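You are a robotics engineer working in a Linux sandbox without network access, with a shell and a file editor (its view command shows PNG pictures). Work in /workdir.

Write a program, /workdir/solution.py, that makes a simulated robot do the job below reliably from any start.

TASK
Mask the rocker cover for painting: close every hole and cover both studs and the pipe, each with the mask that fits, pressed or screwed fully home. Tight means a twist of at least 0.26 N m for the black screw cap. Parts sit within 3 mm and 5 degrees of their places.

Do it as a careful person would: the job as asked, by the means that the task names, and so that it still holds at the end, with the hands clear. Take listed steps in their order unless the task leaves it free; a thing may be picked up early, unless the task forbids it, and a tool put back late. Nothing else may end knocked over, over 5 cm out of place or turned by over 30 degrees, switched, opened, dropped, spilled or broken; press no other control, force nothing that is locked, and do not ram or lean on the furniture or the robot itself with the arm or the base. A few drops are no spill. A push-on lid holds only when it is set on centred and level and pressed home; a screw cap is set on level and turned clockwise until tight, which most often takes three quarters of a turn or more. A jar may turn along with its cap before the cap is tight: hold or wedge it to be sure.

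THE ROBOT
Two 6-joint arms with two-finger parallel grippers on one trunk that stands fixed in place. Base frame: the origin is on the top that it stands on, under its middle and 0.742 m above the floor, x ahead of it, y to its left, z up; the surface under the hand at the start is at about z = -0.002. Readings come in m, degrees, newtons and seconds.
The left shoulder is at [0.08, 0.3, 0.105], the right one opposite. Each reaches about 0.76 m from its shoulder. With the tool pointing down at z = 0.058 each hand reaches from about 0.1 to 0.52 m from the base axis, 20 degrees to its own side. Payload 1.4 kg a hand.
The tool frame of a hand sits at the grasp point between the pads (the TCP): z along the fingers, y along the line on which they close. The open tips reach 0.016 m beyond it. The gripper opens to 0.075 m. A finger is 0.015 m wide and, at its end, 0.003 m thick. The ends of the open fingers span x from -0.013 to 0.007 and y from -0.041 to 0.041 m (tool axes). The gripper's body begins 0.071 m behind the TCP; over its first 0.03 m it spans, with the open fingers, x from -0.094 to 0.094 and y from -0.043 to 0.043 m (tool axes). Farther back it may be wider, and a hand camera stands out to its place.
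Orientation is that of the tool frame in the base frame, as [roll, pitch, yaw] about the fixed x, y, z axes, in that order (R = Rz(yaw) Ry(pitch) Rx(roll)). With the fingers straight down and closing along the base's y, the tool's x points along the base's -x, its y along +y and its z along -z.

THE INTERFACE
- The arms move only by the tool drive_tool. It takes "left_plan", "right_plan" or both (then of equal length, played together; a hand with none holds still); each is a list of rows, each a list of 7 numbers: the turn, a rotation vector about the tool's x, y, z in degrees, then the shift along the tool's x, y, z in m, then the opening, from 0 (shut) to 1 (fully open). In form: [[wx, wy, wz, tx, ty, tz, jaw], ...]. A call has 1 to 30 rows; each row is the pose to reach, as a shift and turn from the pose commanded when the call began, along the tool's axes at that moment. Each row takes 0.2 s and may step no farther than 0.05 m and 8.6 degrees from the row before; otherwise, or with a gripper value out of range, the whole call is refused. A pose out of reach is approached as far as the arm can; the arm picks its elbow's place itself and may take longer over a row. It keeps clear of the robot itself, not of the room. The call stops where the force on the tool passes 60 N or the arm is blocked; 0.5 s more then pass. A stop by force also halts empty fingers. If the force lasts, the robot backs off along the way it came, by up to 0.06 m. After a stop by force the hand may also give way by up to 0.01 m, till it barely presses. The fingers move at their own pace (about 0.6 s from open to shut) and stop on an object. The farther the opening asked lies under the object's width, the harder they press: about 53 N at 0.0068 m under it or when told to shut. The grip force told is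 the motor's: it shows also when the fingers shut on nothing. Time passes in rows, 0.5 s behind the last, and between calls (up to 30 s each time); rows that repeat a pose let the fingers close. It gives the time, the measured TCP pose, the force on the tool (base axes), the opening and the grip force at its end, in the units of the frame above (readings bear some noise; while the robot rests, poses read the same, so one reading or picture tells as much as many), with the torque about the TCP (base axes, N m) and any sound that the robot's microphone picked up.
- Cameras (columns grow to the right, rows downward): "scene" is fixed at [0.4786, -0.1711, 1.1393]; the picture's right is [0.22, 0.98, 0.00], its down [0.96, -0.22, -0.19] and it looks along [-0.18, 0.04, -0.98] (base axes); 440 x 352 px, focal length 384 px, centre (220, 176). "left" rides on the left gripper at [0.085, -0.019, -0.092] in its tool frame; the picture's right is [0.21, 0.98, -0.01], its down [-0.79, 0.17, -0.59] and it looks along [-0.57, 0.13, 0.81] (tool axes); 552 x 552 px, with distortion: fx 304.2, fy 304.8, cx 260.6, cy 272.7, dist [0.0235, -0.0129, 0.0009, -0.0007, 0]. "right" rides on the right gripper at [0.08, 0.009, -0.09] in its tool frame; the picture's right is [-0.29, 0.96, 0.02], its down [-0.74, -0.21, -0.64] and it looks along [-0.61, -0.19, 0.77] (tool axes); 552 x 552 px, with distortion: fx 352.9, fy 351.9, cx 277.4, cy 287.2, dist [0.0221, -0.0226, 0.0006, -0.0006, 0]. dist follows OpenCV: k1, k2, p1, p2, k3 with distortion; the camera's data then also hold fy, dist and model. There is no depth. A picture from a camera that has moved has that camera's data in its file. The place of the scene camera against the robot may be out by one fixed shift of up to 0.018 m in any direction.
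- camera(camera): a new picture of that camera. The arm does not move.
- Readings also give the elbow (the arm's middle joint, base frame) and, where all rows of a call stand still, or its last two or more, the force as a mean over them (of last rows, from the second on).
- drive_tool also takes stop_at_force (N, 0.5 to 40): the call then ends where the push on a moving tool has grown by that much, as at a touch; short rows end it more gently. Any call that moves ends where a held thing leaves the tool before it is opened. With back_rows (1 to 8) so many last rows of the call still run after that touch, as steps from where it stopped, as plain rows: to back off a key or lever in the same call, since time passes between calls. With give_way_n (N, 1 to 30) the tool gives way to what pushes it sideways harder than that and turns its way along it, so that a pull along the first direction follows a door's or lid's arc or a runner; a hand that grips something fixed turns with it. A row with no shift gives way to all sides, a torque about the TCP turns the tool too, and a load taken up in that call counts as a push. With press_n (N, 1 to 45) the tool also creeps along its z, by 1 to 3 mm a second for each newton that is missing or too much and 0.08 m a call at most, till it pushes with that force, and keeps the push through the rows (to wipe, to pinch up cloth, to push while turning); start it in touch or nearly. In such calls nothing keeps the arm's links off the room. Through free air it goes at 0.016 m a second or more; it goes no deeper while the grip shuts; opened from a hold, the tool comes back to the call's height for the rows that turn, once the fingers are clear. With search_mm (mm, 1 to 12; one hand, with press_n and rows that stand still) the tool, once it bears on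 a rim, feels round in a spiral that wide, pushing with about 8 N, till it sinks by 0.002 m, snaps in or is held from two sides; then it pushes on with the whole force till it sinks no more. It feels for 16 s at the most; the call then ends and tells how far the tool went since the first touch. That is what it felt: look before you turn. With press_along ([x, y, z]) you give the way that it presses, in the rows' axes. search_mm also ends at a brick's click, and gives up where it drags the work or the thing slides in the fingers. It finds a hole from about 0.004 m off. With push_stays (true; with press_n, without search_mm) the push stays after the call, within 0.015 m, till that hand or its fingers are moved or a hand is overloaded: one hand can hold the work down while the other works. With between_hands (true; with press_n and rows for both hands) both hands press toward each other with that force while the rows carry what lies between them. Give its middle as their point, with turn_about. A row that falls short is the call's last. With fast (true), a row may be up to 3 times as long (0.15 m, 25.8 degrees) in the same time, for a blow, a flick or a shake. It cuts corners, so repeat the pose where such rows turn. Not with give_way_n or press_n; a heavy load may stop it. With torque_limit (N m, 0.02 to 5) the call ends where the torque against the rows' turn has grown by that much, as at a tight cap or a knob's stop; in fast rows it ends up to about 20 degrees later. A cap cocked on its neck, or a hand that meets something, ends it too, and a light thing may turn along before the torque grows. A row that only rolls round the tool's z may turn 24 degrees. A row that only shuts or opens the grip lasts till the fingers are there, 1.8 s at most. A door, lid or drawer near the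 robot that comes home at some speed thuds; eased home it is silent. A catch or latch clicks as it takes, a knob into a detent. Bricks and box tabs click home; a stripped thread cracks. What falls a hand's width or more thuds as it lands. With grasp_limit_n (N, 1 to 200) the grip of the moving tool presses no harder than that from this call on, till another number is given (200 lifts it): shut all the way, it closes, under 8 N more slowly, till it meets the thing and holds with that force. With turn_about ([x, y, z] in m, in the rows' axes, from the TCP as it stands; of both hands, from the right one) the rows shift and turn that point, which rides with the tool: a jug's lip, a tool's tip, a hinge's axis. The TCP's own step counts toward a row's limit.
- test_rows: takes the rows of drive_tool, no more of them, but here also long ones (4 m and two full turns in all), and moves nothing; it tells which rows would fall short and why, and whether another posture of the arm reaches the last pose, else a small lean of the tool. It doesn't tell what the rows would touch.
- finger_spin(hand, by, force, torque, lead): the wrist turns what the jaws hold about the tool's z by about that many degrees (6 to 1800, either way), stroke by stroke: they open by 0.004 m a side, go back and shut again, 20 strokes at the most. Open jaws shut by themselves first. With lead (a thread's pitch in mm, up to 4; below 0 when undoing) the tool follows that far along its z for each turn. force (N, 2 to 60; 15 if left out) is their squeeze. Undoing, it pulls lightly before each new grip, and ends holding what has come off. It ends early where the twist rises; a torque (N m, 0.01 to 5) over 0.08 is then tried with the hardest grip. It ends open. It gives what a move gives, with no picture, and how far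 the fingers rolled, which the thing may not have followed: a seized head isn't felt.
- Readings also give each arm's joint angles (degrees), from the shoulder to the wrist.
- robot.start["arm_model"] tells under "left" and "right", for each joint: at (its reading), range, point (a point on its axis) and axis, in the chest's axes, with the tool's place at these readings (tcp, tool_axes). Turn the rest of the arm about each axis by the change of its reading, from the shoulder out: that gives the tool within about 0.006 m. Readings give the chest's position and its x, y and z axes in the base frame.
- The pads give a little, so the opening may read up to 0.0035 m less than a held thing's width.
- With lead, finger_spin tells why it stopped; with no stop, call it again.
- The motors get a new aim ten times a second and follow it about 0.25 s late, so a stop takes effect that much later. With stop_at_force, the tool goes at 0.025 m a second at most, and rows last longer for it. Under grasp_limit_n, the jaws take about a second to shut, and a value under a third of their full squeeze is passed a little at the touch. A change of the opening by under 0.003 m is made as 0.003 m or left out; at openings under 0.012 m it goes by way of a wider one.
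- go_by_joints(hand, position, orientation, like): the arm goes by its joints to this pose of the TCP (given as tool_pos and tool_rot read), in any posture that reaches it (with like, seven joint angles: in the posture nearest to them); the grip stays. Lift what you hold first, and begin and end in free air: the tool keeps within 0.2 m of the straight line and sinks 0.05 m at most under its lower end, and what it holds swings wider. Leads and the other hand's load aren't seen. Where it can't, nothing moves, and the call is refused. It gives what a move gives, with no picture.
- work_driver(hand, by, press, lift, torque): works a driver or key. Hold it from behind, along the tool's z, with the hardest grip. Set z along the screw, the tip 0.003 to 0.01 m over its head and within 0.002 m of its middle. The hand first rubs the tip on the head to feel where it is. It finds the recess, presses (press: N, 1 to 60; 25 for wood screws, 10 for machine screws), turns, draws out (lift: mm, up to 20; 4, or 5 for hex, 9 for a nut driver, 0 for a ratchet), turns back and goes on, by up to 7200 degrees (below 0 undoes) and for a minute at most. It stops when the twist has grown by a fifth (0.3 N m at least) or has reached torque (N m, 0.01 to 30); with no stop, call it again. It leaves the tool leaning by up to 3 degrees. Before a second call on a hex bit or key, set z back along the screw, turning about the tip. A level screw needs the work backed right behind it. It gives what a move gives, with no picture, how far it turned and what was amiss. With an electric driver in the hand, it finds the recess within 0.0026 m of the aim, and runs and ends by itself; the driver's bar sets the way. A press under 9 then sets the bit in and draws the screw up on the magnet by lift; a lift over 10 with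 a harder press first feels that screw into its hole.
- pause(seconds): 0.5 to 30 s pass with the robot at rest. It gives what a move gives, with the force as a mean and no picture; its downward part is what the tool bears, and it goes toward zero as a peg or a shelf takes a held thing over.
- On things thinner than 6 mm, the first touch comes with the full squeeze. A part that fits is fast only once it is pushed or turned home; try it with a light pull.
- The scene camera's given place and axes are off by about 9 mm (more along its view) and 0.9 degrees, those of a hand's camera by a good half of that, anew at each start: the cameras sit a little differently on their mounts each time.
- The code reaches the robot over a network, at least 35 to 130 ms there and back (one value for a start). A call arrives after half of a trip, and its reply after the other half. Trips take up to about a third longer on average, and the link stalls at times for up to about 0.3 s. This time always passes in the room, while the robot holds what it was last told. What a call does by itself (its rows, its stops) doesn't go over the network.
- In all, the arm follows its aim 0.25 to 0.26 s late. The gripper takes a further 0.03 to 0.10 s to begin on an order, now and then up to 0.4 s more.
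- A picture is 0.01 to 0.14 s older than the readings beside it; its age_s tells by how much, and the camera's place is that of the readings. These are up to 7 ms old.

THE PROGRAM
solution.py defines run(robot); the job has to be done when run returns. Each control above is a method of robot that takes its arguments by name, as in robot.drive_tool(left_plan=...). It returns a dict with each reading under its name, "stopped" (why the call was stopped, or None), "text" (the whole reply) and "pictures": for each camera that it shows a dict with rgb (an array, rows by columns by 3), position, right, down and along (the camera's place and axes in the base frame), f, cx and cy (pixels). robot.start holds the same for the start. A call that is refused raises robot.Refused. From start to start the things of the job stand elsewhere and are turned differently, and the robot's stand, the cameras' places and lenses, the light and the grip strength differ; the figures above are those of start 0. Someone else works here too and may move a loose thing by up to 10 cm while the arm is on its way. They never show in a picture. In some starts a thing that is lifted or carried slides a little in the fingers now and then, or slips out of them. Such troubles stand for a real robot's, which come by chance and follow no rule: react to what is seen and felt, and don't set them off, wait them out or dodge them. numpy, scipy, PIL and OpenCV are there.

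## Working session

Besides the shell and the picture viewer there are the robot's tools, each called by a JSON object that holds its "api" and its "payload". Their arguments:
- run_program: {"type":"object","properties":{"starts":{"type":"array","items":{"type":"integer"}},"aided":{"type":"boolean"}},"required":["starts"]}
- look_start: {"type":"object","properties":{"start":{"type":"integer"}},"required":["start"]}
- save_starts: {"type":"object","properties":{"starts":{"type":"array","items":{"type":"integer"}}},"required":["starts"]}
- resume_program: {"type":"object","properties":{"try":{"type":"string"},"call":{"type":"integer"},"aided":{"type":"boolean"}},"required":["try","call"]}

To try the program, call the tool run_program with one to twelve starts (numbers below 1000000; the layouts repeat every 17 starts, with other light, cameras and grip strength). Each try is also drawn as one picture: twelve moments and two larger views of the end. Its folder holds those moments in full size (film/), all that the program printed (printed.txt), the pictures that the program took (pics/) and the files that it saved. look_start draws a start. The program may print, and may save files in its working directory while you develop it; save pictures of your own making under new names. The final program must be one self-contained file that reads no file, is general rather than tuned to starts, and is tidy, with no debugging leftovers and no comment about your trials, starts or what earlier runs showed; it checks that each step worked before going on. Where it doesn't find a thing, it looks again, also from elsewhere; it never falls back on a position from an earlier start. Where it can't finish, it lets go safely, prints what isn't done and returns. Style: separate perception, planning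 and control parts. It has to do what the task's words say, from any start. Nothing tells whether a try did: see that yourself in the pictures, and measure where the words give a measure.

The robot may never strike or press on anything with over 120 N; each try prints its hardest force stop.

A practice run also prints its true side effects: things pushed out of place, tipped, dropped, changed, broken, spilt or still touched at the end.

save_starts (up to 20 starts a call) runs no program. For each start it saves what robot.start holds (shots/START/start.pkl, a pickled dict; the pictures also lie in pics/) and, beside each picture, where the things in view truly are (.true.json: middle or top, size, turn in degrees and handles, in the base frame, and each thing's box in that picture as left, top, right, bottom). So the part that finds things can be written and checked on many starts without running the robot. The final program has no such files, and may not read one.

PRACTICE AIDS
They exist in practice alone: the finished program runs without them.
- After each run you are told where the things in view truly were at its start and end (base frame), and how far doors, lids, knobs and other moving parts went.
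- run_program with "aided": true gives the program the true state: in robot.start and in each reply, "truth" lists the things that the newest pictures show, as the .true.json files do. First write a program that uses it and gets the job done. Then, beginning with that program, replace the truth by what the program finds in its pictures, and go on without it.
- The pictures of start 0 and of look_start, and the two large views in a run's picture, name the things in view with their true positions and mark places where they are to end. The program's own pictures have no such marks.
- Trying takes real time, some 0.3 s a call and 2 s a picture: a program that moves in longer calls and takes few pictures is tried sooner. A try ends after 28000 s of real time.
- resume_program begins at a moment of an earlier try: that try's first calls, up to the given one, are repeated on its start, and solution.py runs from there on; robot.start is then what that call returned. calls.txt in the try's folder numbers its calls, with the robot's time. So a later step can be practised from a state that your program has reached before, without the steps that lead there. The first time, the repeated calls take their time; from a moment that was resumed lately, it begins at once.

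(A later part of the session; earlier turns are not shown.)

```bash
cd /workdir && cat src/20_views.py
```

```text
# ======================================================================================
# Perception: pictures, holes and calibration
# ======================================================================================

def reported_pose(picture):
    u, _, v = np.linalg.svd(np.c_[picture["right"], picture["down"], picture["along"]])
    pose = shift(*picture["position"])
    pose[:3, :3] = u @ v
    return pose


def sample(image, pixels):
    """Image values at a grid of pixel positions."""
    return cv2.remap(image, pixels.astype(np.float32), None, cv2.INTER_CUBIC, borderMode=cv2.BORDER_REPLICATE)


class View:
    """A picture with its lens and its camera's pose in the world."""

    def __init__(self, picture):
        self.rgb = np.ascontiguousarray(picture["rgb"], np.uint8)
        self.size = np.array(self.rgb.shape[1::-1])
        self.focal = np.array([picture["f"], picture.get("fy", picture["f"])], float)
        self.centre = np.array([picture["cx"], picture["cy"]]) - 0.5
        self.distortion = np.array(picture.get("dist", np.zeros(5)), float)
        self.pose = reported_pose(picture)
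        self.hidden = np.zeros(self.rgb.shape[:2], np.uint8)
        self.slack = 1.5 * MM
        self.grey = np.array([0.05, 0.05, 9.0])

    @property
    def eye(self):
        return self.pose[:3, 3]

    def to_pixels(self, local):
        """Pixels of points given in the camera's frame."""
        depth = np.maximum(local[..., 2], 1e-3)
        x, y = local[..., 0] / depth, local[..., 1] / depth
        k1, k2, p1, p2, k3 = self.distortion
        r = np.minimum(x * x + y * y, 2.0)
        gain = 1 + r * (k1 + r * (k2 + r * k3)) + 2 * np.clip(p1 * y + p2 * x, -0.01, 0.01)
        return np.stack([x * gain + p2 * r, y * gain + p1 * r], -1) * self.focal + self.centre

    def project(self, points):
        return self.to_pixels((points - self.eye) @ self.pose[:3, :3])

    def to_local(self, pixels):
        """Lines of sight in the camera's frame, with a depth of one."""
        flat = (pixels - self.centre) / self.focal
        if flat.size:
            flat = cv2.undistortPoints(flat.reshape(-1, 1, 2), np.eye(3), self.distortion).reshape(pixels.shape)
        return np.concatenate([flat, np.ones(pixels.shape[:-1] + (1,))], -1)

    def rays(self, pixels):
        return unit(self.to_local(pixels)) @ self.pose[:3, :3].T

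    def on_level(self, pixels, height):
        """Where the pixels' lines of sight pass a height."""
        rays = self.rays(pixels)
        return self.eye + rays * ((height - self.eye[2]) / np.minimum(rays[..., 2], -1e-3))[..., None]

    def distances_from(self, point):
        """For each pixel, how far its line of sight passes from a point."""
        grid = np.stack(np.meshgrid(*(np.linspace(1.5, size - 2.5, size // 4) for size in self.size)), -1)
        coarse = norm(self.eye + self.rays(grid) * norm(point - self.eye) - point)
        return cv2.resize(coarse.astype(np.float32), tuple(self.size.tolist()))

    def hide(self, solids, border):
        """Mark the pixels behind these convex solids as telling nothing."""
        for solid in solids:
            hull = cv2.convexHull(np.clip(self.project(solid), -5000, 5000).round().astype(np.int32))
            cv2.fillConvexPoly(self.hidden, hull, 1)
            cv2.polylines(self.hidden, [hull], True, 1, 2 * border + 1)

    def shows(self, pixels, border=2):
        inside = ((pixels >= border) & (pixels <= self.size - 1 - border)).all(-1)
        index = np.clip(pixels.round(), 0, self.size - 1).astype(int)
        return inside & (self.hidden[index[..., 1], index[..., 0]] == 0)


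def ellipse_points(ellipse, count=32):
    """Points round an OpenCV ellipse and their outward normals."""
    centre, axes, angle = ellipse
    ring, rotation = circle(0.5, count), turn("z", angle * DEG)[:2, :2].T
    return ring * axes @ rotation + centre, unit(ring * axes[::-1] @ rotation)


def ellipse_misfit(ellipse, points):
    centre, axes, angle = ellipse
    local = (points - centre) @ turn("z", angle * DEG)[:2, :2] * 2 / axes
    return np.std((norm(local) - 1) * norm(local) / (norm(local * 2 / axes) + 1e-9))


def peak_places(values):
    """Place of each row's maximum, to a fraction of a step."""
    rows, best = np.arange(len(values)), np.clip(values.argmax(1), 1, values.shape[1] - 2)
    before, at, after = (values[rows, best + step] for step in (-1, 0, 1))
    return best + 0.5 * np.clip((before - after) / np.minimum(before - 2 * at + after, -1e-6), -2, 2)


def trace_rim(grey, ellipse):
    """Quality, ellipse and rim pixels of the dark hole near an ellipse; None if there is none."""
    steps = np.arange(-3, 3.1, 0.5)
    for _ in range(2):
        points, normals = ellipse_points(ellipse)
        profiles = sample(grey, points[:, None] + normals[:, None] * steps[:, None])
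        rise = profiles[:, 2:] - profiles[:, :-2]
        rim = points + normals * (steps[1] + 0.5 * peak_places(rise))[:, None]
        ellipse = cv2.fitEllipse(rim.astype(np.float32))
        if not ellipse[1][0] > 1.5:
            return None
    misfit = ellipse_misfit(ellipse, rim)
    inner, outer = np.median(sample(grey, np.array([0.4 * rim + 0.6 * rim.mean(0), rim + 2 * normals])), 1)
    if misfit < 0.25 + 0.004 * ellipse[1][1] and np.percentile(rise.max(1), 10) > 2 and inner < 0.6 * outer:
        return np.median(rise.max(1)) / (misfit + 0.15), ellipse, rim
    return None


def find_rims(view):
    """Rim pixels (holes x 32 x 2) of all that looks like a dark round hole."""
    grey = cv2.GaussianBlur(view.rgb.astype(np.float32).mean(2), (0, 0), 0.7)
    found = []
    for level in np.geomspace(12, 170, 11):
        for contour in cv2.findContours((grey < level).astype(np.uint8), cv2.RETR_LIST, cv2.CHAIN_APPROX_NONE)[0]:
            if 8 <= len(contour) <= 450 and cv2.contourArea(contour, True) <= 0:
                centre, (short, long), angle = ellipse = cv2.fitEllipse(contour)
                if 1.5 < short and long < 3.5 * short and ellipse_misfit(ellipse, contour[:, 0]) < 0.3 + 0.03 * short:
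                    found.append(trace_rim(grey, (centre, (short + 1, long + 1), angle)))
    kept = []
    for _, (centre, (short, _), _), rim in sorted(filter(None, found), key=lambda hole: -hole[0]):
        apart = all(norm(other.mean(0) - centre) > 0.4 * max(short, width) for width, other in kept)
        if apart and view.shows(rim).all():
            kept.append((short, rim))
    return np.array([rim for _, rim in kept]).reshape(-1, 32, 2)


def rims_on_levels(view, rims, holes):
    """Centres (rims x holes x 3) of the rims at each hole's height, and whether their sizes suit."""
    points = view.on_level(rims[:, None], holes[None, :, 2, None])
    middle = points.mean(2)
    flat = (points - middle[:, :, None])[..., :2]
    moments = np.swapaxes(flat, 2, 3) @ flat + 1e-12 * np.eye(2)
    offset = np.linalg.solve(moments, np.swapaxes(flat, 2, 3) @ (norm(flat) ** 2 / 2)[..., None])[..., 0]
    radii = norm(flat - offset[:, :, None])
    middle[..., :2] += offset
    pixel = norm(middle - view.eye) / view.focal[0]
    suits = np.abs(radii.mean(2) - holes[:, 3]) < 0.2 * holes[:, 3] + 0.3 * pixel
    return middle, suits & (radii.std(2) < 0.1 * holes[:, 3] + 0.2 * pixel) & (pixel < 10 * MM)


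def match_pattern(view, rims, holes, gate, stretch):
    """Placings of a hole pattern, best first: pose, and for each hole its rim's index or -1."""
    if len(rims) < 2:
        return []
    centres, suits = rims_on_levels(view, rims, holes)
    rim_of, hole_of = np.nonzero(suits)
    seen, model = centres[suits][:, :2] @ [1, 1j], holes[hole_of, :2] @ [1, 1j]
    placings = {}
    for a, b in itertools.combinations(range(len(seen)), 2):
        if abs(model[b] - model[a]) < 30 * MM:
            continue
        factor = (seen[b] - seen[a]) / (model[b] - model[a])
        if abs(abs(factor) - 1) > stretch:
            continue
        misses = np.abs(seen[a] + factor * (model - model[a]) - seen) / gate
        near = misses < 1
        yaw = np.angle(np.vdot(model[near] - model[near].mean(), seen[near]))
        origin = seen[near].mean() - np.exp(1j * yaw) * model[near].mean()
        pairing = np.full(len(holes), -1)
        pairing[hole_of[near]] = rim_of[near]
        score = np.sum(1 - 0.5 * misses[near] ** 2)
        if score > placings.get(tuple(pairing), [0])[0]:
            placings[tuple(pairing)] = score, shift(origin.real, origin.imag) @ turn("z", yaw), pairing
    return [placing[1:] for placing in sorted(placings.values(), key=lambda placing: -placing[0])]


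def minimise(residuals, start, rounds):
    """Gauss-Newton with soft outlier weights; `residuals` takes a batch of parameter vectors."""
    values, probes = np.array(start, float), 1e-4 * np.eye(len(start) + 1, len(start), -1)
    for _ in range(rounds):
        batch = residuals(values + probes)
        weights = (1 + (batch[0] / 3) ** 2) ** -0.25
        slopes = (batch[1:] - batch[0]) / 1e-4 * weights
        values -= np.linalg.solve(slopes @ slopes.T, slopes @ (batch[0] * weights))
    return values


def hole_misses(cameras, points, sights):
    """Differences between the holes as predicted and as seen, on the plane at unit depth."""
    local = (points - cameras[..., None, :3, 3]) @ cameras[..., :3, :3]
    misses = np.nan_to_num(local[..., :2] / local[..., 2:] - sights)
    return misses.reshape(misses.shape[:-2] + (-1,))


def sight_holes(view, rims, holes, pairing, spread):
    """Correct the view's pose, known to `spread`, by the holes (in the world) that it shows.

    Returns their lines of sight, with NaN for the holes that are not seen."""
    given, rows = view.pose, np.arange(len(holes))
    correction = np.zeros(6)
    for gate in (4.0, 2.0, 1.5):
        centres = rims_on_levels(view, rims, holes)[0][pairing, rows]
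        local = apply(inverse(view.pose), centres)
        sights = np.where(pairing[:, None] < 0, np.nan, local[:, :2] / local[:, 2:])

        def residuals(batch):
            misses = hole_misses(given @ to_pose(batch * spread), holes[:, :3], sights)
            return np.c_[misses * view.focal[0] / PIXEL_NOISE, batch]

        correction = minimise(residuals, correction, 4)
        view.pose = given @ to_pose(correction * spread)
        centres, suits = rims_on_levels(view, rims, holes)
        misses = np.where(suits, norm(view.project(centres) - view.project(holes[:, :3])), np.inf)
        pairing = np.where(misses.min(0) < gate, misses.argmin(0), -1)
    return np.where(pairing[:, None] < 0, np.nan, sights)


def pose_spread(millimetres, degrees):
    return np.repeat([millimetres * MM, degrees * DEG], 3)


PIXEL_NOISE = 0.3


class ArmModel:
    """Where tool and camera truly are at given joint readings.

    The errors, in units of their spread, are those of the root's pose, the joints' zeros,
    their sag under gravity, their backlash and the camera's mount."""

    USUAL = np.r_[np.zeros(12), np.array([0, 0.05, 0.3, 0.6, 0.6, 0]) * DEG, np.zeros(12)]
    SPREAD = np.r_[np.full(3, 15 * MM), np.array([0.7, 1, 2]) * DEG, np.array([0.5, 1, 1, 3, 2, 2.5]) * DEG,
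                   np.array([1, 0.05, 0.2, 0.5, 0.5, 1]) * DEG, np.full(6, 0.15 * DEG), pose_spread(5, 0.8)]

    def __init__(self, root, mount):
        self.root, self.given_mount = root, mount
        self.errors = np.zeros(len(self.SPREAD))

    def split(self, errors):
        values = self.USUAL + self.SPREAD * (self.errors if errors is None else errors)
        return np.split(values, 5, -1)

    def base(self, errors=None):
        return self.root @ to_pose(self.split(errors)[0])

    def mount(self, errors=None):
        return self.given_mount @ to_pose(self.split(errors)[4])

    def true_joints(self, q, lead=0.0, errors=None):
        """`lead` is how far the commanded angles lie beyond the readings."""
        _, zeros, sag, backlash, _ = self.split(errors)
        return q + zeros + sag * gravity_torques(q) + backlash * np.tanh(lead / 0.003)

    def tool(self, q, lead=0.0, errors=None):
        return self.base(errors) @ forward(self.true_joints(q, lead, errors))

    def joints(self, tool, lead=0.0):
        """Joint readings at which the tool truly has these poses."""
        q = true = solve_joints(inverse(self.base()) @ tool)
        for _ in range(3):
            q = q + true - self.true_joints(q, lead)
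        return q


class Calibration:
    """Fits both arms' errors, and the size of the things, to all views of the cover's holes."""

    VIEW_SPREAD = pose_spread(0.3, 0.08)
    SCALE_SPREAD = 0.03

    def __init__(self, models, cover, scale):
        self.models, self.cover, self.scale = models, cover, scale
        self.records = {hand: [] for hand in models}
        self.fingertips = {}

    @property
    def holes(self):
        return np.c_[apply(self.cover, COVER_HOLES[:, :3] * self.scale), COVER_HOLES[:, 3] * self.scale]

    def add_view(self, hand, q, lead, view, sights):
        twists = np.r_[np.zeros((1, 6)), np.diag(self.VIEW_SPREAD)]
        misses = hole_misses(view.pose @ to_pose(twists), self.holes[:, :3], sights)
        slopes = misses[1:] - misses[0]
        covariance = slopes.T @ slopes + np.eye(sights.size) * (PIXEL_NOISE / view.focal[0]) ** 2
        self.records[hand].append((q, lead, sights, inverse(np.linalg.cholesky(covariance))))

    def arm_residuals(self, hand, errors, scales):
        model, parts = self.models[hand], [errors]
        if self.records[hand]:
            q, lead, sights, whiten = map(np.array, zip(*self.records[hand]))
            cameras = model.tool(q, lead, errors[:, None]) @ model.mount(errors[:, None])
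            points = apply(self.cover, COVER_HOLES[:, :3] * scales[:, None, None, None])
            parts.append((whiten @ hole_misses(cameras, points, sights)[..., None]).reshape(len(errors), -1))
        if hand in self.fingertips:
            parts.append(hole_misses(model.mount(errors), *self.fingertips[hand]) / 0.003)
        return np.hstack(parts)

    def fit_all(self):
        def residuals(batch):
            scales = self.scale + self.SCALE_SPREAD * batch[:, 0]
            arms = zip(HANDS, np.split(batch[:, 1:], 2, 1))
            return np.hstack([batch[:, :1]] + [self.arm_residuals(hand, errors, scales) for hand, errors in arms])

        values = minimise(residuals, np.concatenate([[0]] + [self.models[hand].errors for hand in HANDS]), 8)
        self.scale += self.SCALE_SPREAD * values[0]
        for hand, errors in zip(HANDS, np.split(values[1:], 2)):
            self.models[hand].errors = errors

    def fit_arm(self, hand):
        model = self.models[hand]
        model.errors = minimise(lambda batch: self.arm_residuals(hand, batch, np.array([self.scale])), model.errors, 3)


def find_fingertips(views, expected):
    """Pixels of the two fingertips, from views in which only the background differs."""
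    grey = np.percentile([view.rgb.mean(2) / np.median(view.rgb[:150].mean(2)) for view in views], 60, axis=0)
    dark = cv2.GaussianBlur(grey, (0, 0), 0.7) < 0.68
    labels = cv2.connectedComponents(dark.astype(np.uint8))[1]
    pixels = np.argwhere(dark & (np.bincount(labels.ravel())[labels] > 3000))[:, ::-1].astype(float)
    tips = []
    for tip, behind in expected:
        near = pixels[norm(pixels - tip) < 70]
        if len(near) < 50:
            return None
        reach = near @ unit(tip - behind)
        tips.append(near[reach > reach.max() - 1.5].mean(0))
    return np.array(tips)
```

```bash
cd /workdir && cat src/25_masks.py src/27_bench.py
```

```text
# ======================================================================================
# Perception: the masks
# ======================================================================================

def colour_values(view):
    """Redness, yellowness and brightness of each pixel; shade hardly changes the first two."""
    logs = np.log(cv2.GaussianBlur(view.rgb.astype(np.float32), (0, 0), 0.8) + 25)
    return np.dstack([logs[..., 0] - logs[..., 1], logs[..., 1] - logs[..., 2], logs[..., 1]])


def tint(values, colour, grey):
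    """How far colours lie inside (positive) or outside those of a mask; `grey` is the cover's."""
    red, yellow, light = np.moveaxis(values, -1, 0)
    if colour == "yellow":
        return np.minimum(yellow - 0.5 * red - 0.4, 4 * (0.35 - np.abs(red - 0.13)))
    if colour == "warm":
        return red - 0.42
    if colour == "green":
        return np.minimum(0.2 * yellow - red - 0.13, 2 * yellow - 0.1)
    if colour == "blue":
        return np.minimum(-red - yellow - 0.4, -3 * yellow - 0.3)
    warmth = red + yellow - float(grey[0] + grey[1])
    return np.minimum(0.25 - 2 * np.abs(warmth + 0.03), float(grey[2]) - light - 0.3)


def main_blob(marked, weights):
    """The connected part of the marked pixels that weighs most."""
    marked = cv2.morphologyEx(marked.astype(np.uint8), cv2.MORPH_OPEN, np.ones((3, 3)))
    labels = cv2.connectedComponents(marked)[1]
    return labels == 1 + np.bincount(labels.ravel(), weights.ravel(), 2)[1:].argmax()


class Patch:
    """What one view shows of a mask that lies within `reach` of a point."""

    def __init__(self, view, kind, point, reach):
        self.view, self.slack = view, view.slack
        self.pixel_size = norm(point - view.eye) / view.focal[0]
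        self.colours = cv2.GaussianBlur(np.sqrt(view.rgb + np.float32(10)), (0, 0), 0.7)
        shown, away = view.hidden == 0, view.distances_from(point)
        near, weights = shown & (away < 1.2 * kind.radius + reach), np.exp(-(away / (kind.radius + reach)) ** 2)
        strength, contrast = tint(colour_values(view), kind.colour, view.grey), 0.3
        ranked = np.sort(np.r_[strength[near], 0])[::-1]
        peak = ranked[:1 + int(0.3 * kind.area / self.pixel_size ** 2)].mean()
        level = max(0.5 * (peak + ranked[len(ranked) // 2]), 0.0)
        self.blob = main_blob(near & (strength > level), weights)
        for _ in range(3):
            gap = cv2.distanceTransform((~self.blob).astype(np.uint8), cv2.DIST_L2, 3)
            around = shown & (gap > 3) & (gap < 12) & (strength < level)
            if around.any():
                outer = np.percentile(strength[around], 70)
                contrast = np.percentile(strength[self.blob], 80) - outer
                level = outer + 0.4 * contrast
                self.blob = main_blob(near & (strength > level), weights)
        self.likeness = np.clip(0.5 + (strength - level) / (0.5 * contrast), 0, 1).astype(np.float32)
        self.pixels = np.argwhere(self.blob)[:, ::-1].astype(float)
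        self.is_seen = len(self.pixels) > 0.15 * (kind.radius / self.pixel_size) ** 2

    def edges(self, pixels, normals, reach):
        """Where the mask's outline crosses these normals, and how sure each crossing is."""
        steps = np.arange(-reach - 2, reach + 2.1, 0.5)
        lines = pixels[:, None] + normals[:, None] * steps[:, None]
        colours, likeness = sample(self.colours, lines), np.clip(sample(self.likeness, lines), 0, 1)
        shown = self.view.shows(lines)
        fall = (likeness[:, :-8] - likeness[:, 8:]) * shown[:, :-8] * shown[:, 8:]
        change = norm(colours[:, 5:-3] - colours[:, 3:-5])
        merit = np.clip(fall / 0.7, 0, 1) ** 2 * change * (1 - 0.5 * (steps[4:-4] / reach) ** 2)
        places = peak_places(merit)
        sureness = np.clip(2 * fall[np.arange(len(fall)), merit.argmax(1)] - 0.4, 0, 1) * self.view.shows(pixels)
        return pixels + normals * (steps[4] + 0.5 * places)[:, None], sureness

    def overlap(self, solids, pose, offset):
        """Share of agreement between the mask as drawn at this pose and as seen."""
        drawn = np.zeros_like(self.view.hidden)
        for solid in solids:
            corners = np.clip(self.view.project(apply(pose, solid)) + offset, -5000, 5000)
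            cv2.fillConvexPoly(drawn, cv2.convexHull((8 * corners).round().astype(np.int32)), 1, shift=3)
        drawn = (drawn > 0) & (self.view.hidden == 0)
        return np.sum(self.likeness[drawn] > 0.4) / max(np.sum(drawn | self.blob), 1)


def outline(view, solids, pose):
    """Points of the solids that lie on their common outline, with their pixels and normals."""
    hulls = []
    for solid in solids:
        pixels = view.project(apply(pose, solid))
        order = cv2.convexHull(pixels.astype(np.float32), returnPoints=False)[:, 0]
        ring = np.c_[solid, pixels][np.r_[order, order[0]]]
        hulls.append((ring, unit(np.diff(ring[:, 3:], axis=0))[:, ::-1] * [1, -1]))
    pieces = []
    for ring, normals in hulls:
        run = np.r_[0, np.cumsum(norm(np.diff(ring[:, 3:], axis=0)))]
        places = np.arange(0, run[-1], max(2.0, run[-1] / 200))
        piece = np.c_[np.transpose([np.interp(places, run, values) for values in ring.T]),
                      normals[np.searchsorted(run, places, "right") - 1]]
        for other, sides in hulls:
            if other is not ring:
                piece = piece[((piece[:, None, 3:5] - other[:-1, 3:]) * sides).sum(2).max(1) > 1]
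        pieces.append(piece)
    return np.split(np.vstack(pieces), [3, 5], 1)


def fit_pose(solids, patches, pose, prior):
    """Fit the solids' outline to the patches. `prior` gives further residuals for a batch of poses.

    Each view may be out sideways by its slack, and its edges may all lie a little in or out.
    Returns the pose and its overlap with the patches."""
    centre = shift(*np.vstack(solids).mean(0))
    offsets, stride = np.zeros((len(patches), 3)), pose_spread(4, 15)
    for reach in (12, 10, 8, 6, 4, 3, 3, 3):
        pairs = []
        for patch, offset in zip(patches, offsets):
            points, pixels, normals = outline(patch.view, solids, pose)
            if len(points) < 5:
                return pose, 0.0
            pairs.append((points, normals, *patch.edges(pixels + offset[:2], normals, reach)))

        def moved(batch):
            return pose @ centre @ to_pose(batch[..., :6] * stride) @ inverse(centre)

        def residuals(batch):
            poses, shifted = moved(batch), offsets + batch[:, 6:].reshape(len(batch), -1, 3)
            parts = [batch[:, :6], prior(poses)]
            for n, (patch, (points, normals, edges, sureness)) in enumerate(zip(patches, pairs)):
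                misses = ((patch.view.project(apply(poses, points)) + shifted[:, n, None, :2] - edges) * normals).sum(2)
                misses += shifted[:, n, 2:]
                parts.append(misses * sureness / EDGE_NOISE / np.sqrt(1 + (3 * misses[0] / reach) ** 2))
                parts.append(shifted[:, n] * patch.pixel_size / [patch.slack, patch.slack, EDGE_BIAS])
            return np.hstack(parts)

        step = minimise(residuals, np.zeros(6 + offsets.size), 2)
        pose, offsets = moved(step), offsets + step[6:].reshape(-1, 3)
    return pose, np.mean([patch.overlap(solids, pose, offset[:2]) for patch, offset in zip(patches, offsets)])


EDGE_NOISE = 1.5
EDGE_BIAS = 0.25 * MM


def likely_turns(kind, patches, point, count=6):
    """Unlike attitudes in which the mask's convex outline matches the patches best."""
    tilts = [(azimuth, tilt) for tilt in np.arange(0, 181, 15) * DEG
             for azimuth in np.linspace(0, 2 * np.pi, 1 + int(23 * np.sin(tilt)), endpoint=False)]
    azimuth, tilt = np.transpose(tilts)[..., None]
    spins = np.arange(0, 360, 360 if kind.is_round else 20) * DEG
    turns = (turn("z", azimuth) @ turn("y", tilt) @ turn("z", spins - azimuth)).reshape(-1, 4, 4)
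    ring, misfit = circle(1, 16), np.zeros(len(turns))
    for patch in patches:
        rays = patch.view.rays(cv2.convexHull(patch.pixels.astype(np.float32))[:, 0].astype(float))
        across = ring @ np.linalg.svd(rays.mean(0)[None])[2][1:]
        seen = (rays @ across.T).max(0) * norm(point - patch.view.eye)
        excess = ((across @ turns[:, :3, :3]).astype(np.float32) @ kind.points.T.astype(np.float32)).max(2) - seen
        excess -= excess @ ring @ ring.T * 2 / len(ring)
        misfit += excess.var(1) + 0.3 * excess.mean(1) ** 2
    chosen = [turns[misfit[:len(spins)].argmin()]]
    for _ in range(count):
        alike = angle_between(turns[:, :3, 2], chosen[-1][:3, 2]) < 25 * DEG
        misfit[alike & (kind.is_round | (angle_between(turns[:, :3, 0], chosen[-1][:3, 0]) < 45 * DEG))] = np.inf
        chosen.append(turns[misfit.argmin()])
    return chosen


def fit_resting(kind, patches, floor, turns=None):
    """Pose and overlap of a mask that rests on a surface at this height."""
    patch = patches[-1]
    middle = patch.pixels.mean(0)
    if turns is None:
        turns = likely_turns(kind, patches, patch.view.on_level(middle, floor + 12 * MM))

    def prior(poses):
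        return (apply(poses, kind.points)[..., 2:].min(1) - floor) / (2.5 * MM)

    fits = []
    for attitude in turns:
        pose = attitude @ shift(*-kind.middle)
        pose = shift(*patch.view.on_level(middle, floor - apply(pose, kind.points)[:, 2].min())) @ pose
        fits.append(fit_pose(kind.solids, patches, pose, prior))
    return max(fits, key=lambda fit: fit[1] + 0.02 * (fit[0][2, 2] > 0.8))


def near_to(expected, frame, spread):
    """Prior that keeps a pose near the expected one; `spread` is in the axes of `frame`."""
    return lambda poses: to_twist(inverse(frame) @ poses @ inverse(expected) @ frame) / spread


def right_way_round(kind, patch, pose):
    """A cap's pose, turned over if the end that faces the camera is not hollow or flat as it should be."""
    facing = unit(patch.view.eye - (pose @ shift(*kind.middle))[:3, 3]) @ pose[:3, 2]
    if kind.plug or abs(facing) < 0.3:
        return pose
    radius, height = norm(kind.points[:, :2]).max(), kind.height * (facing > 0)
    rings = np.array([np.c_[circle(share * radius, 16), np.full(16, height)] for share in (0.2, 0.8)])
    inner, outer = np.median(sample(patch.colours, patch.view.project(apply(pose, rings))).max(2), 1)
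    trace("hollow", facing, inner / outer) if inner < 0.95 * outer or pose[2, 2] < 0.9 else 0  # DEV
    return pose @ shift(z=kind.height) @ turn("x", np.pi) if (inner < 0.88 * outer) == (facing > 0) else pose


def fit_held(kind, view, tool, held, opening, spread):
    """Pose in the tool frame, and overlap, of a mask that was last known to sit at `held`."""
    solids = kind.solids
    if not kind.plug:
        squash = np.diag([1, min((opening + 0.5 * MM) / np.ptp(kind.points[:, 0]), 1), 1, 1])
        solids = [apply(inverse(held) @ squash @ held, solid) for solid in solids] if squash[1, 1] < 0.85 else solids
    pad, expected = tool @ shift(*PAD_MIDDLE), tool @ held
    patch = Patch(view, kind, apply(expected, kind.middle[None])[0], 6 * MM)
    fits = [fit_pose(solids, [patch], expected, near_to(expected, pad, spread))]
    if fits[0][1] < 0.8:
        for angle in np.array([-50, -25, 0, 25, 50]) * DEG:
            slipped = turned_about(expected, pad[:3, 3], pad[:3, 1] * angle)
            pose, overlap = fit_pose(solids, [patch], slipped, near_to(slipped, pad, SLIPPED))
            fits.append((pose, overlap - 0.07))
    pose, overlap = max(fits, key=lambda fit: fit[1])
    trace("held", kind, solids, pose, overlap, [patch], near_to(expected, pad, pose_spread(1, 1))(pose))  # DEV
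    return inverse(tool) @ pose, overlap


# How far a mask may have moved in the fingers, along and about the tool's axes.
GRIPPED = pose_spread(1, 1) * [1.2, 0.7, 1.2, 2, 2.5, 2]
PUSHED = pose_spread(1, 1) * [0.4, 0.4, 4, 1, 2.5, 1]
SLIPPED = pose_spread(1, 1) * [4, 0.7, 4, 3, 20, 3]


def fit_seated(kind, view, home):
    """How far a mask that is centred in its seat stands above home, and the overlap."""
    patch = Patch(view, kind, apply(home, np.vstack(kind.head)).mean(0) + 4 * MM * UP, 8 * MM)
    prior = near_to(home, home @ shift(z=kind.depth), pose_spread(1, 1) * [0.2, 0.2, 8, 2, 2, 3])
    fits = [fit_pose(kind.head, [patch], shift(z=share * kind.depth) @ home, prior) for share in (0.0, 0.5)]
    pose, overlap = max(fits, key=lambda fit: fit[1])
    trace("seated", kind, kind.head, pose, overlap, [patch], (pose - home)[:3, 3] / MM)  # DEV
    is_centred = norm(prior(pose)[:2]) < 10 and pose[2, 2] > np.cos(15 * DEG)
    return pose[2, 3] - home[2, 3], overlap * is_centred


def nearest_alike(kind, pose, reference):
    """The pose that looks the same as this one and is turned least against the reference."""
    spins = [0] if kind.is_keyed else np.arange(0, 360, 1 if kind.is_round else 180)
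    poses = pose @ turn("z", np.array(spins) * DEG)
    return poses[(poses[:, :3, :3] * reference[:3, :3]).sum((1, 2)).argmax()]


# ======================================================================================
# Perception: what is where on the bench
# ======================================================================================

@dataclass(eq=False)
class Seat:
    kind: Kind
    mouth: np.ndarray
    spin: float = 0.0
    is_taken: bool = False
    is_fast: bool = False
    failures: int = 0

    @property
    def home(self):
        return self.mouth @ shift(z=-self.kind.depth) @ turn("z", self.spin)

    @property
    def point(self):
        return self.mouth[:3, 3]

    @property
    def head(self):
        """Middle of what shows of the mask when it is home."""
        return apply(self.home, np.vstack(self.kind.head)).mean(0)


@dataclass(eq=False)
class Mask:
    """A loose mask, or something of its colour."""
    kind: Kind
    point: np.ndarray
    floor: float
    doubt: float
    oddness: float
    pose: np.ndarray = None
    patches: list = field(default_factory=list)
    failures: int = 0

    def set_pose(self, pose):
        self.pose, self.point, self.doubt = pose, (pose @ shift(*self.kind.middle))[:3, 3], 1 * MM

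    @property
    def block(self):
        if self.pose is None:
            return column(self.point, 0.8 * self.kind.radius + self.doubt / 2, self.floor + self.kind.height)
        points = apply(self.pose, self.kind.points)
        return column(self.point, norm((points - self.point)[:, :2]).max(), points[:, 2].max())


LIKELY = 1.0


class Bench:
    """The cover with its seats, the boards and the loose masks."""

    CELL = 2.5 * MM
    GRID = np.stack(np.meshgrid(np.arange(-0.1, 0.78, CELL), np.arange(-0.85, 0.85, CELL), 12 * MM), -1)[:, :, 0]

    def __init__(self, cover, scale, bases):
        self.cover, self.scale = cover, scale
        self.kinds = [kind.scaled(scale) for kind in KINDS]
        self.seats = [Seat(kind, self.on_cover(*mouth)) for kind, mouths in zip(self.kinds, SEATS) for mouth in mouths]
        self.stand = stand_blocks(bases)
        self.boards, self.masks = [], []

    def open_seats(self, kind):
        return [seat for seat in self.seats if seat.kind is kind and not seat.is_taken]

    def on_cover(self, x=0, y=0, z=0):
        return self.cover @ shift(*np.array([x, y, z]) * MM * self.scale)

    def sized_block(self, pose, *sizes):
        return block(pose, *np.array(sizes) * MM * self.scale)

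    @property
    def surfaces(self):
        """Blocks on which a mask can rest."""
        return ([self.sized_block(self.cover, 221, 102, 7), self.sized_block(self.cover, 184, 78, 53, 15)]
                + [self.sized_block(pose, 76, 86, 22) for pose, _ in self.boards] + self.stand[:2])

    def blocks(self, without=()):
        """All obstacles but the arms and the given masks and seats."""
        blocks = self.surfaces + self.stand[2:] + [self.sized_block(self.cover, 197, 93, 16)]
        blocks += [self.sized_block(self.on_cover(x, y), 30, 18, 22) for x in (-176, 176) for y in (-83, 83)]
        for seat in self.seats:
            if seat not in without:
                radius = norm(seat.kind.points[:, :2]).max()
                top = seat.home[2, 3] + seat.kind.height + 2 * MM if seat.is_taken else seat.point[2]
                blocks.append(column(seat.point, radius + 1 * MM, top))
        return blocks + [mask.block for mask in self.masks if mask not in without and mask.oddness < LIKELY]

    def floor_under(self, point, margin=0.0):
        beside = block_distances(self.surfaces, point)[0]
        return np.max(np.array(self.surfaces)[:, 6], where=beside < margin, initial=0.0)

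    def cover_grey(self, view):
        """Colour values of the cover's top in this view, or None if too little of it shows."""
        spots = MM * self.scale * np.array(list(itertools.product(range(-165, 166, 10), range(-55, 56, 10), [52])))
        pixels = view.project(apply(self.cover, spots))
        pixels = pixels[view.shows(pixels)]
        return np.median(sample(colour_values(view), pixels[None])[0], 0) if len(pixels) > 12 else None

    def note_boards(self, view, rims):
        holes = BOARD_HOLES * self.scale
        beside = block_distances(self.surfaces[1:2], view.on_level(rims.mean(1), 55 * MM))[0][:, 0]
        rims, used = rims[beside > 10 * MM], set()
        for pose, pairing in match_pattern(view, rims, holes, 4 * MM, 0.06):
            found = set(pairing[pairing >= 0])
            if len(found) >= 3 and holes[pairing >= 0, 3].sum() > 24 * MM and not found & used:
                used |= found
                doubt = norm(pose[:3, 3] - view.eye) / len(found)
                same = [board for board in self.boards if norm((board[0] - pose)[:3, 3]) < 0.13]
                if all(doubt < other or norm((place - pose)[:3, 3]) > 25 * MM for place, other in same):
                    self.boards = [board for board in self.boards if norm((board[0] - pose)[:3, 3]) >= 0.13] + [(pose, doubt)]

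    def blobs(self, view, colour):
        """Middle and area of each spot of a colour that stands out on the bench."""
        pixels = view.project(self.GRID)
        shown = view.shows(pixels) & (unit(view.eye - self.GRID)[..., 2] > 0.4)
        values = sample(colour_values(view), pixels)
        strength = tint(values, colour, view.grey)
        signal, least = (4.5 - values[..., 2], 0.2) if colour == "black" else (strength, 0.1)
        levels = np.clip(128 + 80 * np.where(shown, signal, np.median(signal[shown]) if shown.any() else 0), 0, 255).astype(np.uint8)
        marked = shown & (strength > -0.03) & (levels > cv2.medianBlur(levels, 41) + 80 * least)
        size = 9 if colour == "black" else 2
        marked = cv2.morphologyEx(marked.astype(np.uint8), cv2.MORPH_OPEN, cv2.getStructuringElement(cv2.MORPH_ELLIPSE, (size, size)))
        count, labels = cv2.connectedComponents(marked)
        for label in range(1, count):
            points = self.GRID[labels == label]
            middle = points.mean(0)
            steepness = unit(view.eye - middle)[2]
            if norm(points - middle).max() * steepness < 50 * MM:
                is_cut = not shown[cv2.dilate((labels == label).astype(np.uint8), np.ones((3, 3))) > 0].all()
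                yield middle, len(points) * self.CELL ** 2 * steepness, strength[labels == label].max(), is_cut

    def sightings(self, view):
        """The loose masks that a view shows."""
        for colour in dict.fromkeys(kind.colour for kind in self.kinds):
            known = [seat.head for seat in self.seats if seat.is_taken and seat.kind.colour == colour]
            if colour == "yellow":
                known += [self.on_cover(*brass)[:3, 3] for brass in BRASS]
            if colour == "black":
                known += list(apply(self.cover, COVER_HOLES[:6, :3] * self.scale))
            for middle, area, strength, is_cut in self.blobs(view, colour):
                ray = unit(middle - view.eye)
                if any(norm(np.cross(point - view.eye, ray)) < 12 * MM for point in known):
                    continue
                for floor in sorted({surface[6] for surface in self.surfaces} | {0.0}, reverse=True):
                    point = view.eye + ray * (floor + 12 * MM - view.eye[2]) / ray[2]
                    if self.floor_under(point, 3 * MM) >= floor:
                        break
                distance = norm(point - view.eye)
                area *= (distance / norm(middle - view.eye)) ** 2
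                kind = min((kind for kind in self.kinds if kind.colour == colour), key=lambda kind: abs(np.log(area / kind.area)))
                if 0.2 < area / kind.area < 3.5:
                    doubt = 3 * MM + 0.008 * distance / -ray[2] + 10 * MM * is_cut
                    yield Mask(kind, point, floor, doubt, abs(np.log(area / kind.area)) + max(1 - strength / 0.15, 0))

    def note_masks(self, view):
        """Bring the list of loose masks up to date."""
        unseen = list(self.masks)
        for new in list(self.sightings(view)):
            alike = [mask for mask in self.masks if mask.kind.colour == new.kind.colour]
            old = min(alike, key=lambda mask: norm(mask.point - new.point), default=None)
            if old is None or norm(old.point - new.point) > 18 * MM + old.doubt + new.doubt:
                self.masks.append(new)
                continue
            if old in unseen:
                unseen.remove(old)
            if new.doubt < old.doubt:
                old.kind, old.point, old.floor, old.doubt, old.oddness = new.kind, new.point, new.floor, new.doubt, new.oddness
        for mask in unseen:
            way = view.eye - mask.point
            ring = view.project(mask.point + np.c_[circle(12 * MM + mask.doubt, 8), np.zeros(8)])
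            if norm(way) < 0.4 and unit(way)[2] > 0.6 and view.shows(ring).all() and in_sight(self.surfaces + self.stand, view.eye[None], mask.point, 5 * MM):
                self.masks.remove(mask)

    def refit(self, mask, view):
        """Fit a mask's kind and pose to this view and to the last one of it; returns the overlap."""
        if mask not in self.masks:
            self.masks.append(mask)
        kinds = [kind for kind in self.kinds if kind.colour == mask.kind.colour]
        patch = Patch(view, max(kinds, key=lambda kind: kind.radius), mask.point, 10 * MM + mask.doubt)
        if len(patch.pixels) * patch.pixel_size ** 2 < 0.25 * min(kind.area for kind in kinds):
            return 0.0
        for earlier in mask.patches:
            earlier.slack = 1.5 * MM
        patch.slack = 0.2 * MM
        mask.patches = mask.patches[-1:] + [patch]
        fits = []
        floors = [mask.floor] + [self.floor_under(mask.point, margin) for margin in (-15 * MM, 15 * MM)]
        for floor in dict.fromkeys(floors + [0.0, BOARD_HOLES[0, 2] * self.scale]):
            if all(fit[1] < 0.85 for fit in fits):
                fits += [(*fit_resting(kind, mask.patches, floor), kind, floor) for kind in kinds]
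                sunk = [kind for kind in kinds if kind.plug and floor > 15 * MM]
                fits += [(*fit_resting(replace(kind, plug=[]), mask.patches, floor), kind, floor) for kind in sunk]
        pose, overlap, mask.kind, mask.floor = max(fits, key=lambda fit: fit[1] + 0.03 * (fit[3] == mask.floor))
        mask.set_pose(right_way_round(mask.kind, patch, pose))
        trace("examine", mask.kind, mask.kind.solids, mask.pose, overlap, mask.patches, mask.floor / MM)  # DEV
        self.masks = [each for each in self.masks if each is mask or norm(each.point - mask.point) > 12 * MM + 0.5 * each.doubt]
        return overlap
```

```bash
cd /workdir && cat src/30_planning.py src/35_grasps.py
```

```text
# ======================================================================================
# Planning
# ======================================================================================

class Setback(Exception):
    """A step could not be planned or did not work."""


def link_balls(model, q):
    """Balls that fill upper arm and forearm."""
    frames = link_frames(model.true_joints(q))
    links = [np.array([(0, 0, z, 45 * MM) for z in np.linspace(*span, 5)]) for span in ((0.13, UPPER_ARM), (0.05, FOREARM))]
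    return np.concatenate([moved_balls(model.base() @ frame, link) for frame, link in zip(frames, links)], -2)


@dataclass
class Space:
    """The room as one arm meets it: blocks, the other arm's balls and its own load's balls."""
    model: ArmModel
    blocks: list
    other: np.ndarray
    load: np.ndarray

    def hand(self, opening):
        return np.vstack([hand_balls(opening, self.model.mount()[:3, 3]), self.load])

    def balls(self, q, opening):
        return np.concatenate([moved_balls(self.model.tool(q), self.hand(opening)), link_balls(self.model, q)], -2)

    def clearance(self, q, opening):
        """Least free gap round the arm in each of these postures."""
        if not len(q):
            return np.zeros(0)
        balls = self.balls(q, opening)
        gaps = (free_distance(self.blocks, balls) - balls[..., 3]).min(-1)
        gaps = np.minimum(gaps, ball_gaps(balls[:, :-10], balls[:, -10:-5]))
        return np.minimum(gaps, ball_gaps(balls, self.other)) if len(self.other) else gaps

    def routes(self, start, goal, opening, random):
        """Series of postures that lead from start to goal through free air, best first."""
        ends = self.clearance(np.array([start, goal]), opening) - 2 * MM

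        def shortfall(postures):
            legs = [np.linspace(a, b, 2 + int(np.abs(b - a).max() / (2.5 * DEG))) for a, b in zip(postures, postures[1:])]
            path = np.vstack(legs)
            run = np.r_[0, np.cumsum(norm(np.diff(forward(path)[:, :3, 3], axis=0)))]
            wanted = np.minimum(np.minimum(ends[0] + 0.15 * run, ends[1] + 0.15 * (run[-1] - run)), ROUTE_MARGIN)
            return (wanted - self.clearance(path, opening)).max()

        def detours():
            yield []
            for lift, shares in itertools.product((5, 10, 18, 30, 45), ((0.5,), (0.2, 0.8), (0.0, 1.0))):
                yield [start + (goal - start) * share - np.array([0, 0.7, 0.7, 0, 0, 0]) * lift * DEG for share in shares]
            for _ in range(60):
                yield [end + random.normal([0, -15, -15, 0, 0, 0], 20) * DEG for end in (start, goal)]

        narrow = []
        for detour in detours():
            detour = [np.clip(q, np.maximum(JOINT_LOW, [-3, -3, 0.55, -3, -3, -3]), JOINT_HIGH) for q in detour]
            lack = shortfall([start, *detour, goal])
            if lack <= 0:
                yield [*detour, goal]
            elif lack < ROUTE_MARGIN / 2:
                narrow.append((lack, [*detour, goal]))
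        yield from (route for _, route in sorted(narrow, key=lambda entry: entry[0]))


ROUTE_MARGIN = 22 * MM
JOINT_MARGIN = 2.5 * DEG


def viewpoints(space, target, opening, random, distances, elevations, margin=25 * MM, count=1500):
    """Postures from which the hand's camera sees a point, clear of the fingers."""
    elevation, azimuth = random.uniform(*elevations, count) * DEG, random.uniform(0, 2 * np.pi, count)
    cameras = (shift(*target) @ turn("z", azimuth) @ turn("y", np.pi / 2 + elevation)
               @ shift(z=-random.uniform(*distances, count)) @ turn("z", random.uniform(0, 2 * np.pi, count))
               @ turn("y", random.uniform(-12, 12, count) * DEG) @ turn("x", -random.uniform(20, 27, count) * DEG))
    q = space.model.joints(cameras @ inverse(space.model.mount()))
    q = q[(joint_room(q) > JOINT_MARGIN) & in_sight(space.blocks, cameras[:, :3, 3], target, 8 * MM)][:250]
    return q[space.clearance(q, opening) > margin]


def varied_tour(postures, start, count):
    """Some of the postures, as unlike each other as can be, in a short order."""
    chosen = []
    for _ in range(min(count, len(postures))):
        differences = (postures[:, None] - np.array(chosen or [postures.mean(0)])) * [2, 1, 1, 1, 1, 0.6]
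        chosen.append(postures[norm(differences).min(1).argmax()])
    tour = [start]
    while chosen:
        tour.append(chosen.pop(norm(np.array(chosen) - tour[-1]).argmin()))
    return tour[1:]


FINGER_GAP = 7 * MM
APPROACH = 35 * MM
HOVER = 14 * MM
PRESS_FORCE = 48.0
SIDEWAYS = 52 * DEG
PITCHES = np.arange(-40, 101, 10) * DEG
YAWS = np.arange(0, 360, 10) * DEG


@dataclass
class Grasps:
    """Ways to grip a mask, with the tool's poses in the mask's frame. An index gives some or one."""
    pose: np.ndarray
    width: np.ndarray
    spin: np.ndarray
    pitch: np.ndarray
    from_top: np.ndarray
    cost: np.ndarray

    def __getitem__(self, index):
        return Grasps(*(values[index] for values in vars(self).values()))

    def priced(self, cost):
        """Those that stay possible with this further cost, cheapest first."""
        total = self.cost + cost
        return replace(self, cost=total)[np.argsort(total)[:np.isfinite(total).sum()]]

    @property
    def opening(self):
        return self.width + 2 * FINGER_GAP


def all_grasps(kind):
    rows = []
    for hold in kind.holds:
        for (spin, width), pitch in itertools.product(hold.widths, PITCHES):
            pose = shift(*hold.middle) @ turn("z", spin) @ turn("y", np.pi * hold.from_top - pitch) @ shift(*-PAD_MIDDLE)
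            cost = 1.5 * pitch ** 2 if hold.from_top else 0.5 * (pitch - 80 * DEG) ** 2
            rows.append((pose, width, spin, pitch, hold.from_top, cost + 1.0 * (width > hold.widths[0][1])))
    return Grasps(*map(np.array, zip(*rows)))


def posture_cost(q):
    """Low for postures with room in all joints and the tool near upright; infinite if out of reach."""
    room = joint_room(q)
    cost = 0.8 * np.exp(-np.maximum(room, 0) / (6 * DEG)) + 2 * (1 + np.cos(q[..., 1:4].sum(-1)) * np.cos(q[..., 4])) + 0.04 * q[..., 5] ** 2
    return np.where(room > JOINT_MARGIN, cost, np.inf)


def crowding_cost(gaps, least):
    return np.where(gaps > least, 2.5 * np.exp(-np.maximum(gaps, least) / (3 * MM)), np.inf)


def approach_cost(space, tools, starts, openings, least=0.5 * MM, limit=400):
    """Cost of moving straight from the starts to these tool poses; infinite where it can't be done."""
    q = space.model.joints(np.array([tools, starts]))
    cost = posture_cost(q).mean(0)
    cost[np.argsort(cost)[limit:]] = np.inf
    openings = np.broadcast_to(openings, cost.shape)
    for opening in np.unique(openings):
        gaps = np.full(len(cost), 1.0)
        for share in (0.0, 0.3, 1.0):
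            live = np.isfinite(cost) & (openings == opening) & (gaps > least)
            gaps[live] = np.minimum(gaps[live], space.clearance((q[0] + share * (q[1] - q[0]))[live], opening))
        cost += crowding_cost(gaps, least)
    return cost


def pick_grasps(space, kind, pose):
    """The grasps by which this arm can take a resting mask."""
    grasps = all_grasps(kind)
    grasps = grasps[(pose @ grasps.pose)[:, 2, 2] < -0.6]
    tools = pose @ grasps.pose
    return grasps.priced(approach_cost(space, tools, tools @ shift(z=-APPROACH), grasps.opening))


def press_aim(q, point, force, sideways=(0, 0), twist=0.0):
    """Commanded angles at which the soft joints stay in posture q while a point of the tool presses down."""
    return q + np.r_[sideways, -force, 0, 0, twist] @ jacobian(q, point) / JOINT_STIFFNESS


def seating(space, seat, held, opening, near=None):
    """Cost and home pose of the best way to seat a mask that sits at `held` in the tool frame."""
    homes = seat.home @ turn("z", YAWS[:1] if seat.kind.is_keyed and opening else YAWS)
    tools = homes @ inverse(held)
    cost = approach_cost(space, tools, shift(z=seat.kind.depth + HOVER) @ tools, opening, limit=16)
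    if near is not None:
        cost += 0.3 * np.nan_to_num(norm(space.model.joints(tools) - near))
    for best in np.argsort(cost)[:np.isfinite(cost).sum()]:
        if joint_room(press_aim(space.model.joints(tools[best]), held[:3, 3], 0.7 * PRESS_FORCE)) > 0:
            return cost[best], homes[best]
    return np.inf, None


def seating_costs(space, seat, grasps):
    """Cost of seating a mask with each of these grasps."""
    costs = {}
    keys = list(zip(grasps.from_top, grasps.pitch, grasps.spin * (not seat.kind.is_round)))
    for index, key in enumerate(keys):
        if key[0] and key[1] < SIDEWAYS and key not in costs:
            costs[key] = seating(space, seat, inverse(grasps.pose[index]), grasps.opening[index])[0]
    return np.array([costs.get(key, np.inf) for key in keys])


def pressing(space, seat, near):
    """Cost, tool pose and touching point of the best way to press a mask home with shut fingers."""
    options = []
    for pitch in PITCHES[PITCHES < SIDEWAYS]:
        touch = np.array([np.interp(pitch, [-0.01, 0.01], FINGER_SECTIONS[0, 2:0:-1]), 0, FINGER_SECTIONS[0, 0]])
        held = shift(*touch) @ turn("y", pitch - np.pi) @ shift(z=-seat.kind.height)
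        cost, home = seating(space, seat, held, 0.0, near)
        if home is not None:
            options.append((cost + pitch ** 2, shift(*0.7 * seat.home[:3, :3] @ seat.kind.tip) @ home @ inverse(held), touch))
    return min(options, key=lambda option: option[0], default=(np.inf, None, None))


def screwing(space, seat):
    """Tool pose at which to grip a screw cap, and how far to turn it so that it can be gripped again."""
    grasps = all_grasps(seat.kind)
    grasps = grasps[grasps.from_top & (np.abs(grasps.pitch) < 25 * DEG) & (grasps.width == grasps.width.min())]
    tools = seat.home @ turn("z", -YAWS) @ grasps.pose[:, None]
    flat = tools.reshape(-1, 4, 4)
    free = np.isfinite(approach_cost(space, flat, shift(z=12 * MM) @ flat, grasps.opening[0])).reshape(len(tools), -1)
    runs = np.cumprod([np.roll(free, -step, 1) for step in range(len(YAWS))], 0).sum(0) - 1
    strokes = [max((step for step in range(run + 1) if runs[:, step].max() >= 3), default=0) for run in runs[:, 0]]
    best = np.argmax(np.minimum(strokes, 6) - 10 * np.abs(grasps.pitch) - 10 * np.equal(strokes, 0))
    return tools[best, 0], YAWS[strokes[best]], free.mean()


def handover(giver, taker, held, width, grasps, random):
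    """Pose in the air at which one arm can pass a mask to the other, and the grasp to take it by."""
    givers_hand = moved_balls(inverse(held), hand_balls(width + FINGER_GAP, giver.model.mount()[:3, 3]))
    takers_hand = hand_balls(grasps.opening.min(), taker.model.mount()[:3, 3])
    grasps = grasps.priced(2 * crowding_cost(ball_gaps(moved_balls(grasps.pose, takers_hand), givers_hand) - 2 * MM, 0.0))[:80]
    count = 1500
    places = random.uniform([0.2, -0.12, 0.1], [0.4, 0.12, 0.17], (count, 3))
    outward = np.arctan2(*(places - giver.model.base()[:3, 3]).T[1::-1])
    swing, lean, roll = random.uniform([-50, 10, -115], [50, 80, 115], (count, 3)).T * DEG
    tools = shift(*places.T) @ turn("z", outward) @ turn("y", np.pi - lean) @ turn("x", swing) @ turn("z", roll)
    giving = approach_cost(giver, tools, tools @ shift(z=-APPROACH), width + 2 * FINGER_GAP, 20 * MM, count) + 8 * places[:, 2]
    poses, giving = (tools @ held)[np.isfinite(giving)], giving[np.isfinite(giving)]
    tools = poses[:, None] @ grasps.pose
    cost = giving[:, None] + grasps.cost + np.maximum(*(posture_cost(taker.model.joints(tools @ shift(z=-back))) for back in (0, APPROACH)))
    for i, j in zip(*np.unravel_index(np.argsort(cost, axis=None)[:min(60, np.isfinite(cost).sum())], cost.shape)):
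        q = taker.model.joints(tools[i, j] @ shift(z=-APPROACH))
        beside = replace(taker, other=giver.balls(giver.model.joints(poses[i] @ inverse(held)), width))
        if beside.clearance(q[None], grasps.opening[j]) > 10 * MM:
            return poses[i], grasps[j]
    raise Setback("no way to hand it over")


def grip_of(kind, held):
    """Whether the fingers hold a mask by its top, and the angle from its axis to theirs."""
    return apply(inverse(held), PAD_MIDDLE[None])[0, 2] > kind.height / 2, np.arctan2(-held[0, 2], -held[2, 2])


class Planner:
    """Chooses a mask's way to its seat: straight, from hand to hand, or by way of a better place."""

    HANDOVER_COST, RELAY_COST = 3.0, 14.0

    def __init__(self, cell):
        self.cell, self.bench = cell, cell.bench

    def seat_bias(self, arm, seat):
        """Each arm leaves to the other the seats that lie on the other's side."""
        return 8 * INWARD[arm.hand] * (seat.point[1] - self.bench.cover[1, 3]) + seat.failures

    def finishing_costs(self, arm, kind, grasps, without=()):
        costs = [seating_costs(self.cell.space(arm, (seat, *without), alone=True), seat, grasps) + self.seat_bias(arm, seat)
                 for seat in self.bench.open_seats(kind)]
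        return np.min(costs, 0)

    def taking_grasps(self, arm, kind, from_top=True, without=()):
        grasps = all_grasps(kind)
        grasps = grasps[grasps.from_top == from_top]
        return grasps.priced(self.finishing_costs(arm, kind, grasps, without) if from_top else 0.0)

    def pick(self, kind, pose, without=()):
        """Cost, arm and grasp of the best way to take a mask at this pose."""
        options, passing = [], {}

        def passing_cost(taker):
            if taker not in passing:
                passing[taker] = np.min(self.taking_grasps(taker, kind, True, without).cost, initial=np.inf)
            return self.HANDOVER_COST + passing[taker]

        for arm in self.cell.arms:
            grasps = pick_grasps(self.cell.space(arm, without, alone=True), kind, pose)
            if len(grasps.cost):
                further = self.finishing_costs(arm, kind, grasps, without)
                sideways = grasps.from_top & (grasps.pitch > SIDEWAYS)
                if not grasps.from_top.all():
                    further[~grasps.from_top] = passing_cost(self.cell.other(arm))
                if sideways.any():
                    further[sideways] = passing_cost(arm)
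                grasp = grasps.priced(np.minimum(further, self.RELAY_COST))[0]
                options.append((grasp.cost, arm, grasp))
        return min(options, key=lambda option: option[0], default=(np.inf, None, None))

    def seat(self, arm):
        """Seat and home pose for the mask that the arm holds; the pose is None if it reaches none."""
        options = [(*seating(self.cell.space(arm, (seat,), alone=True), seat, arm.held, arm.width + 2 * FINGER_GAP, arm.q), seat)
                   for seat in self.bench.open_seats(arm.load)]
        _, home, seat = min(options, key=lambda option: option[0] + self.seat_bias(arm, option[2]))
        return seat, home

    def resting_place(self, arm, count=4000):
        """Tool pose at which to set the held mask down, upright or lying, so that it can be taken well."""
        kind, space, random = arm.load, self.cell.space(arm, alone=True), self.cell.random
        pitch = grip_of(kind, arm.held)[1]
        attitude = turn("y", np.pi - (pitch if abs(pitch) < SIDEWAYS else np.clip(pitch - np.sign(pitch) * np.pi / 2, -1, 1)))
        hand = moved_balls(attitude, space.hand(arm.width))
        height = max(-apply(attitude @ arm.held, kind.points)[:, 2].min(), 2 * MM - (hand[:, 2] - hand[:, 3]).min())
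        spots = random.uniform([0.03, -0.6, 0.0], [0.55, 0.6, 0.0], (count, 3))
        spots = spots[block_distances(space.blocks, spots)[0].min(1) > kind.radius + 18 * MM]
        tools = shift(*(spots + height * UP).T) @ turn("z", random.uniform(0, 2 * np.pi, len(spots))) @ attitude
        cost = approach_cost(space, tools, shift(z=APPROACH) @ tools, arm.width + 2 * FINGER_GAP, limit=count)
        tools, cost = tools[np.isfinite(cost)], cost[np.isfinite(cost)]
        if not len(tools):
            raise Setback("no place to set it down")
        handy = [np.argsort(cost + 25 * np.abs(norm((tools - each.model.base())[:, :2, 3]) - 0.3))[:3] for each in self.cell.arms]
        return tools[min(np.concatenate(handy), key=lambda index: cost[index] + min(self.pick(kind, tools[index] @ arm.held)[0], 50))]
```

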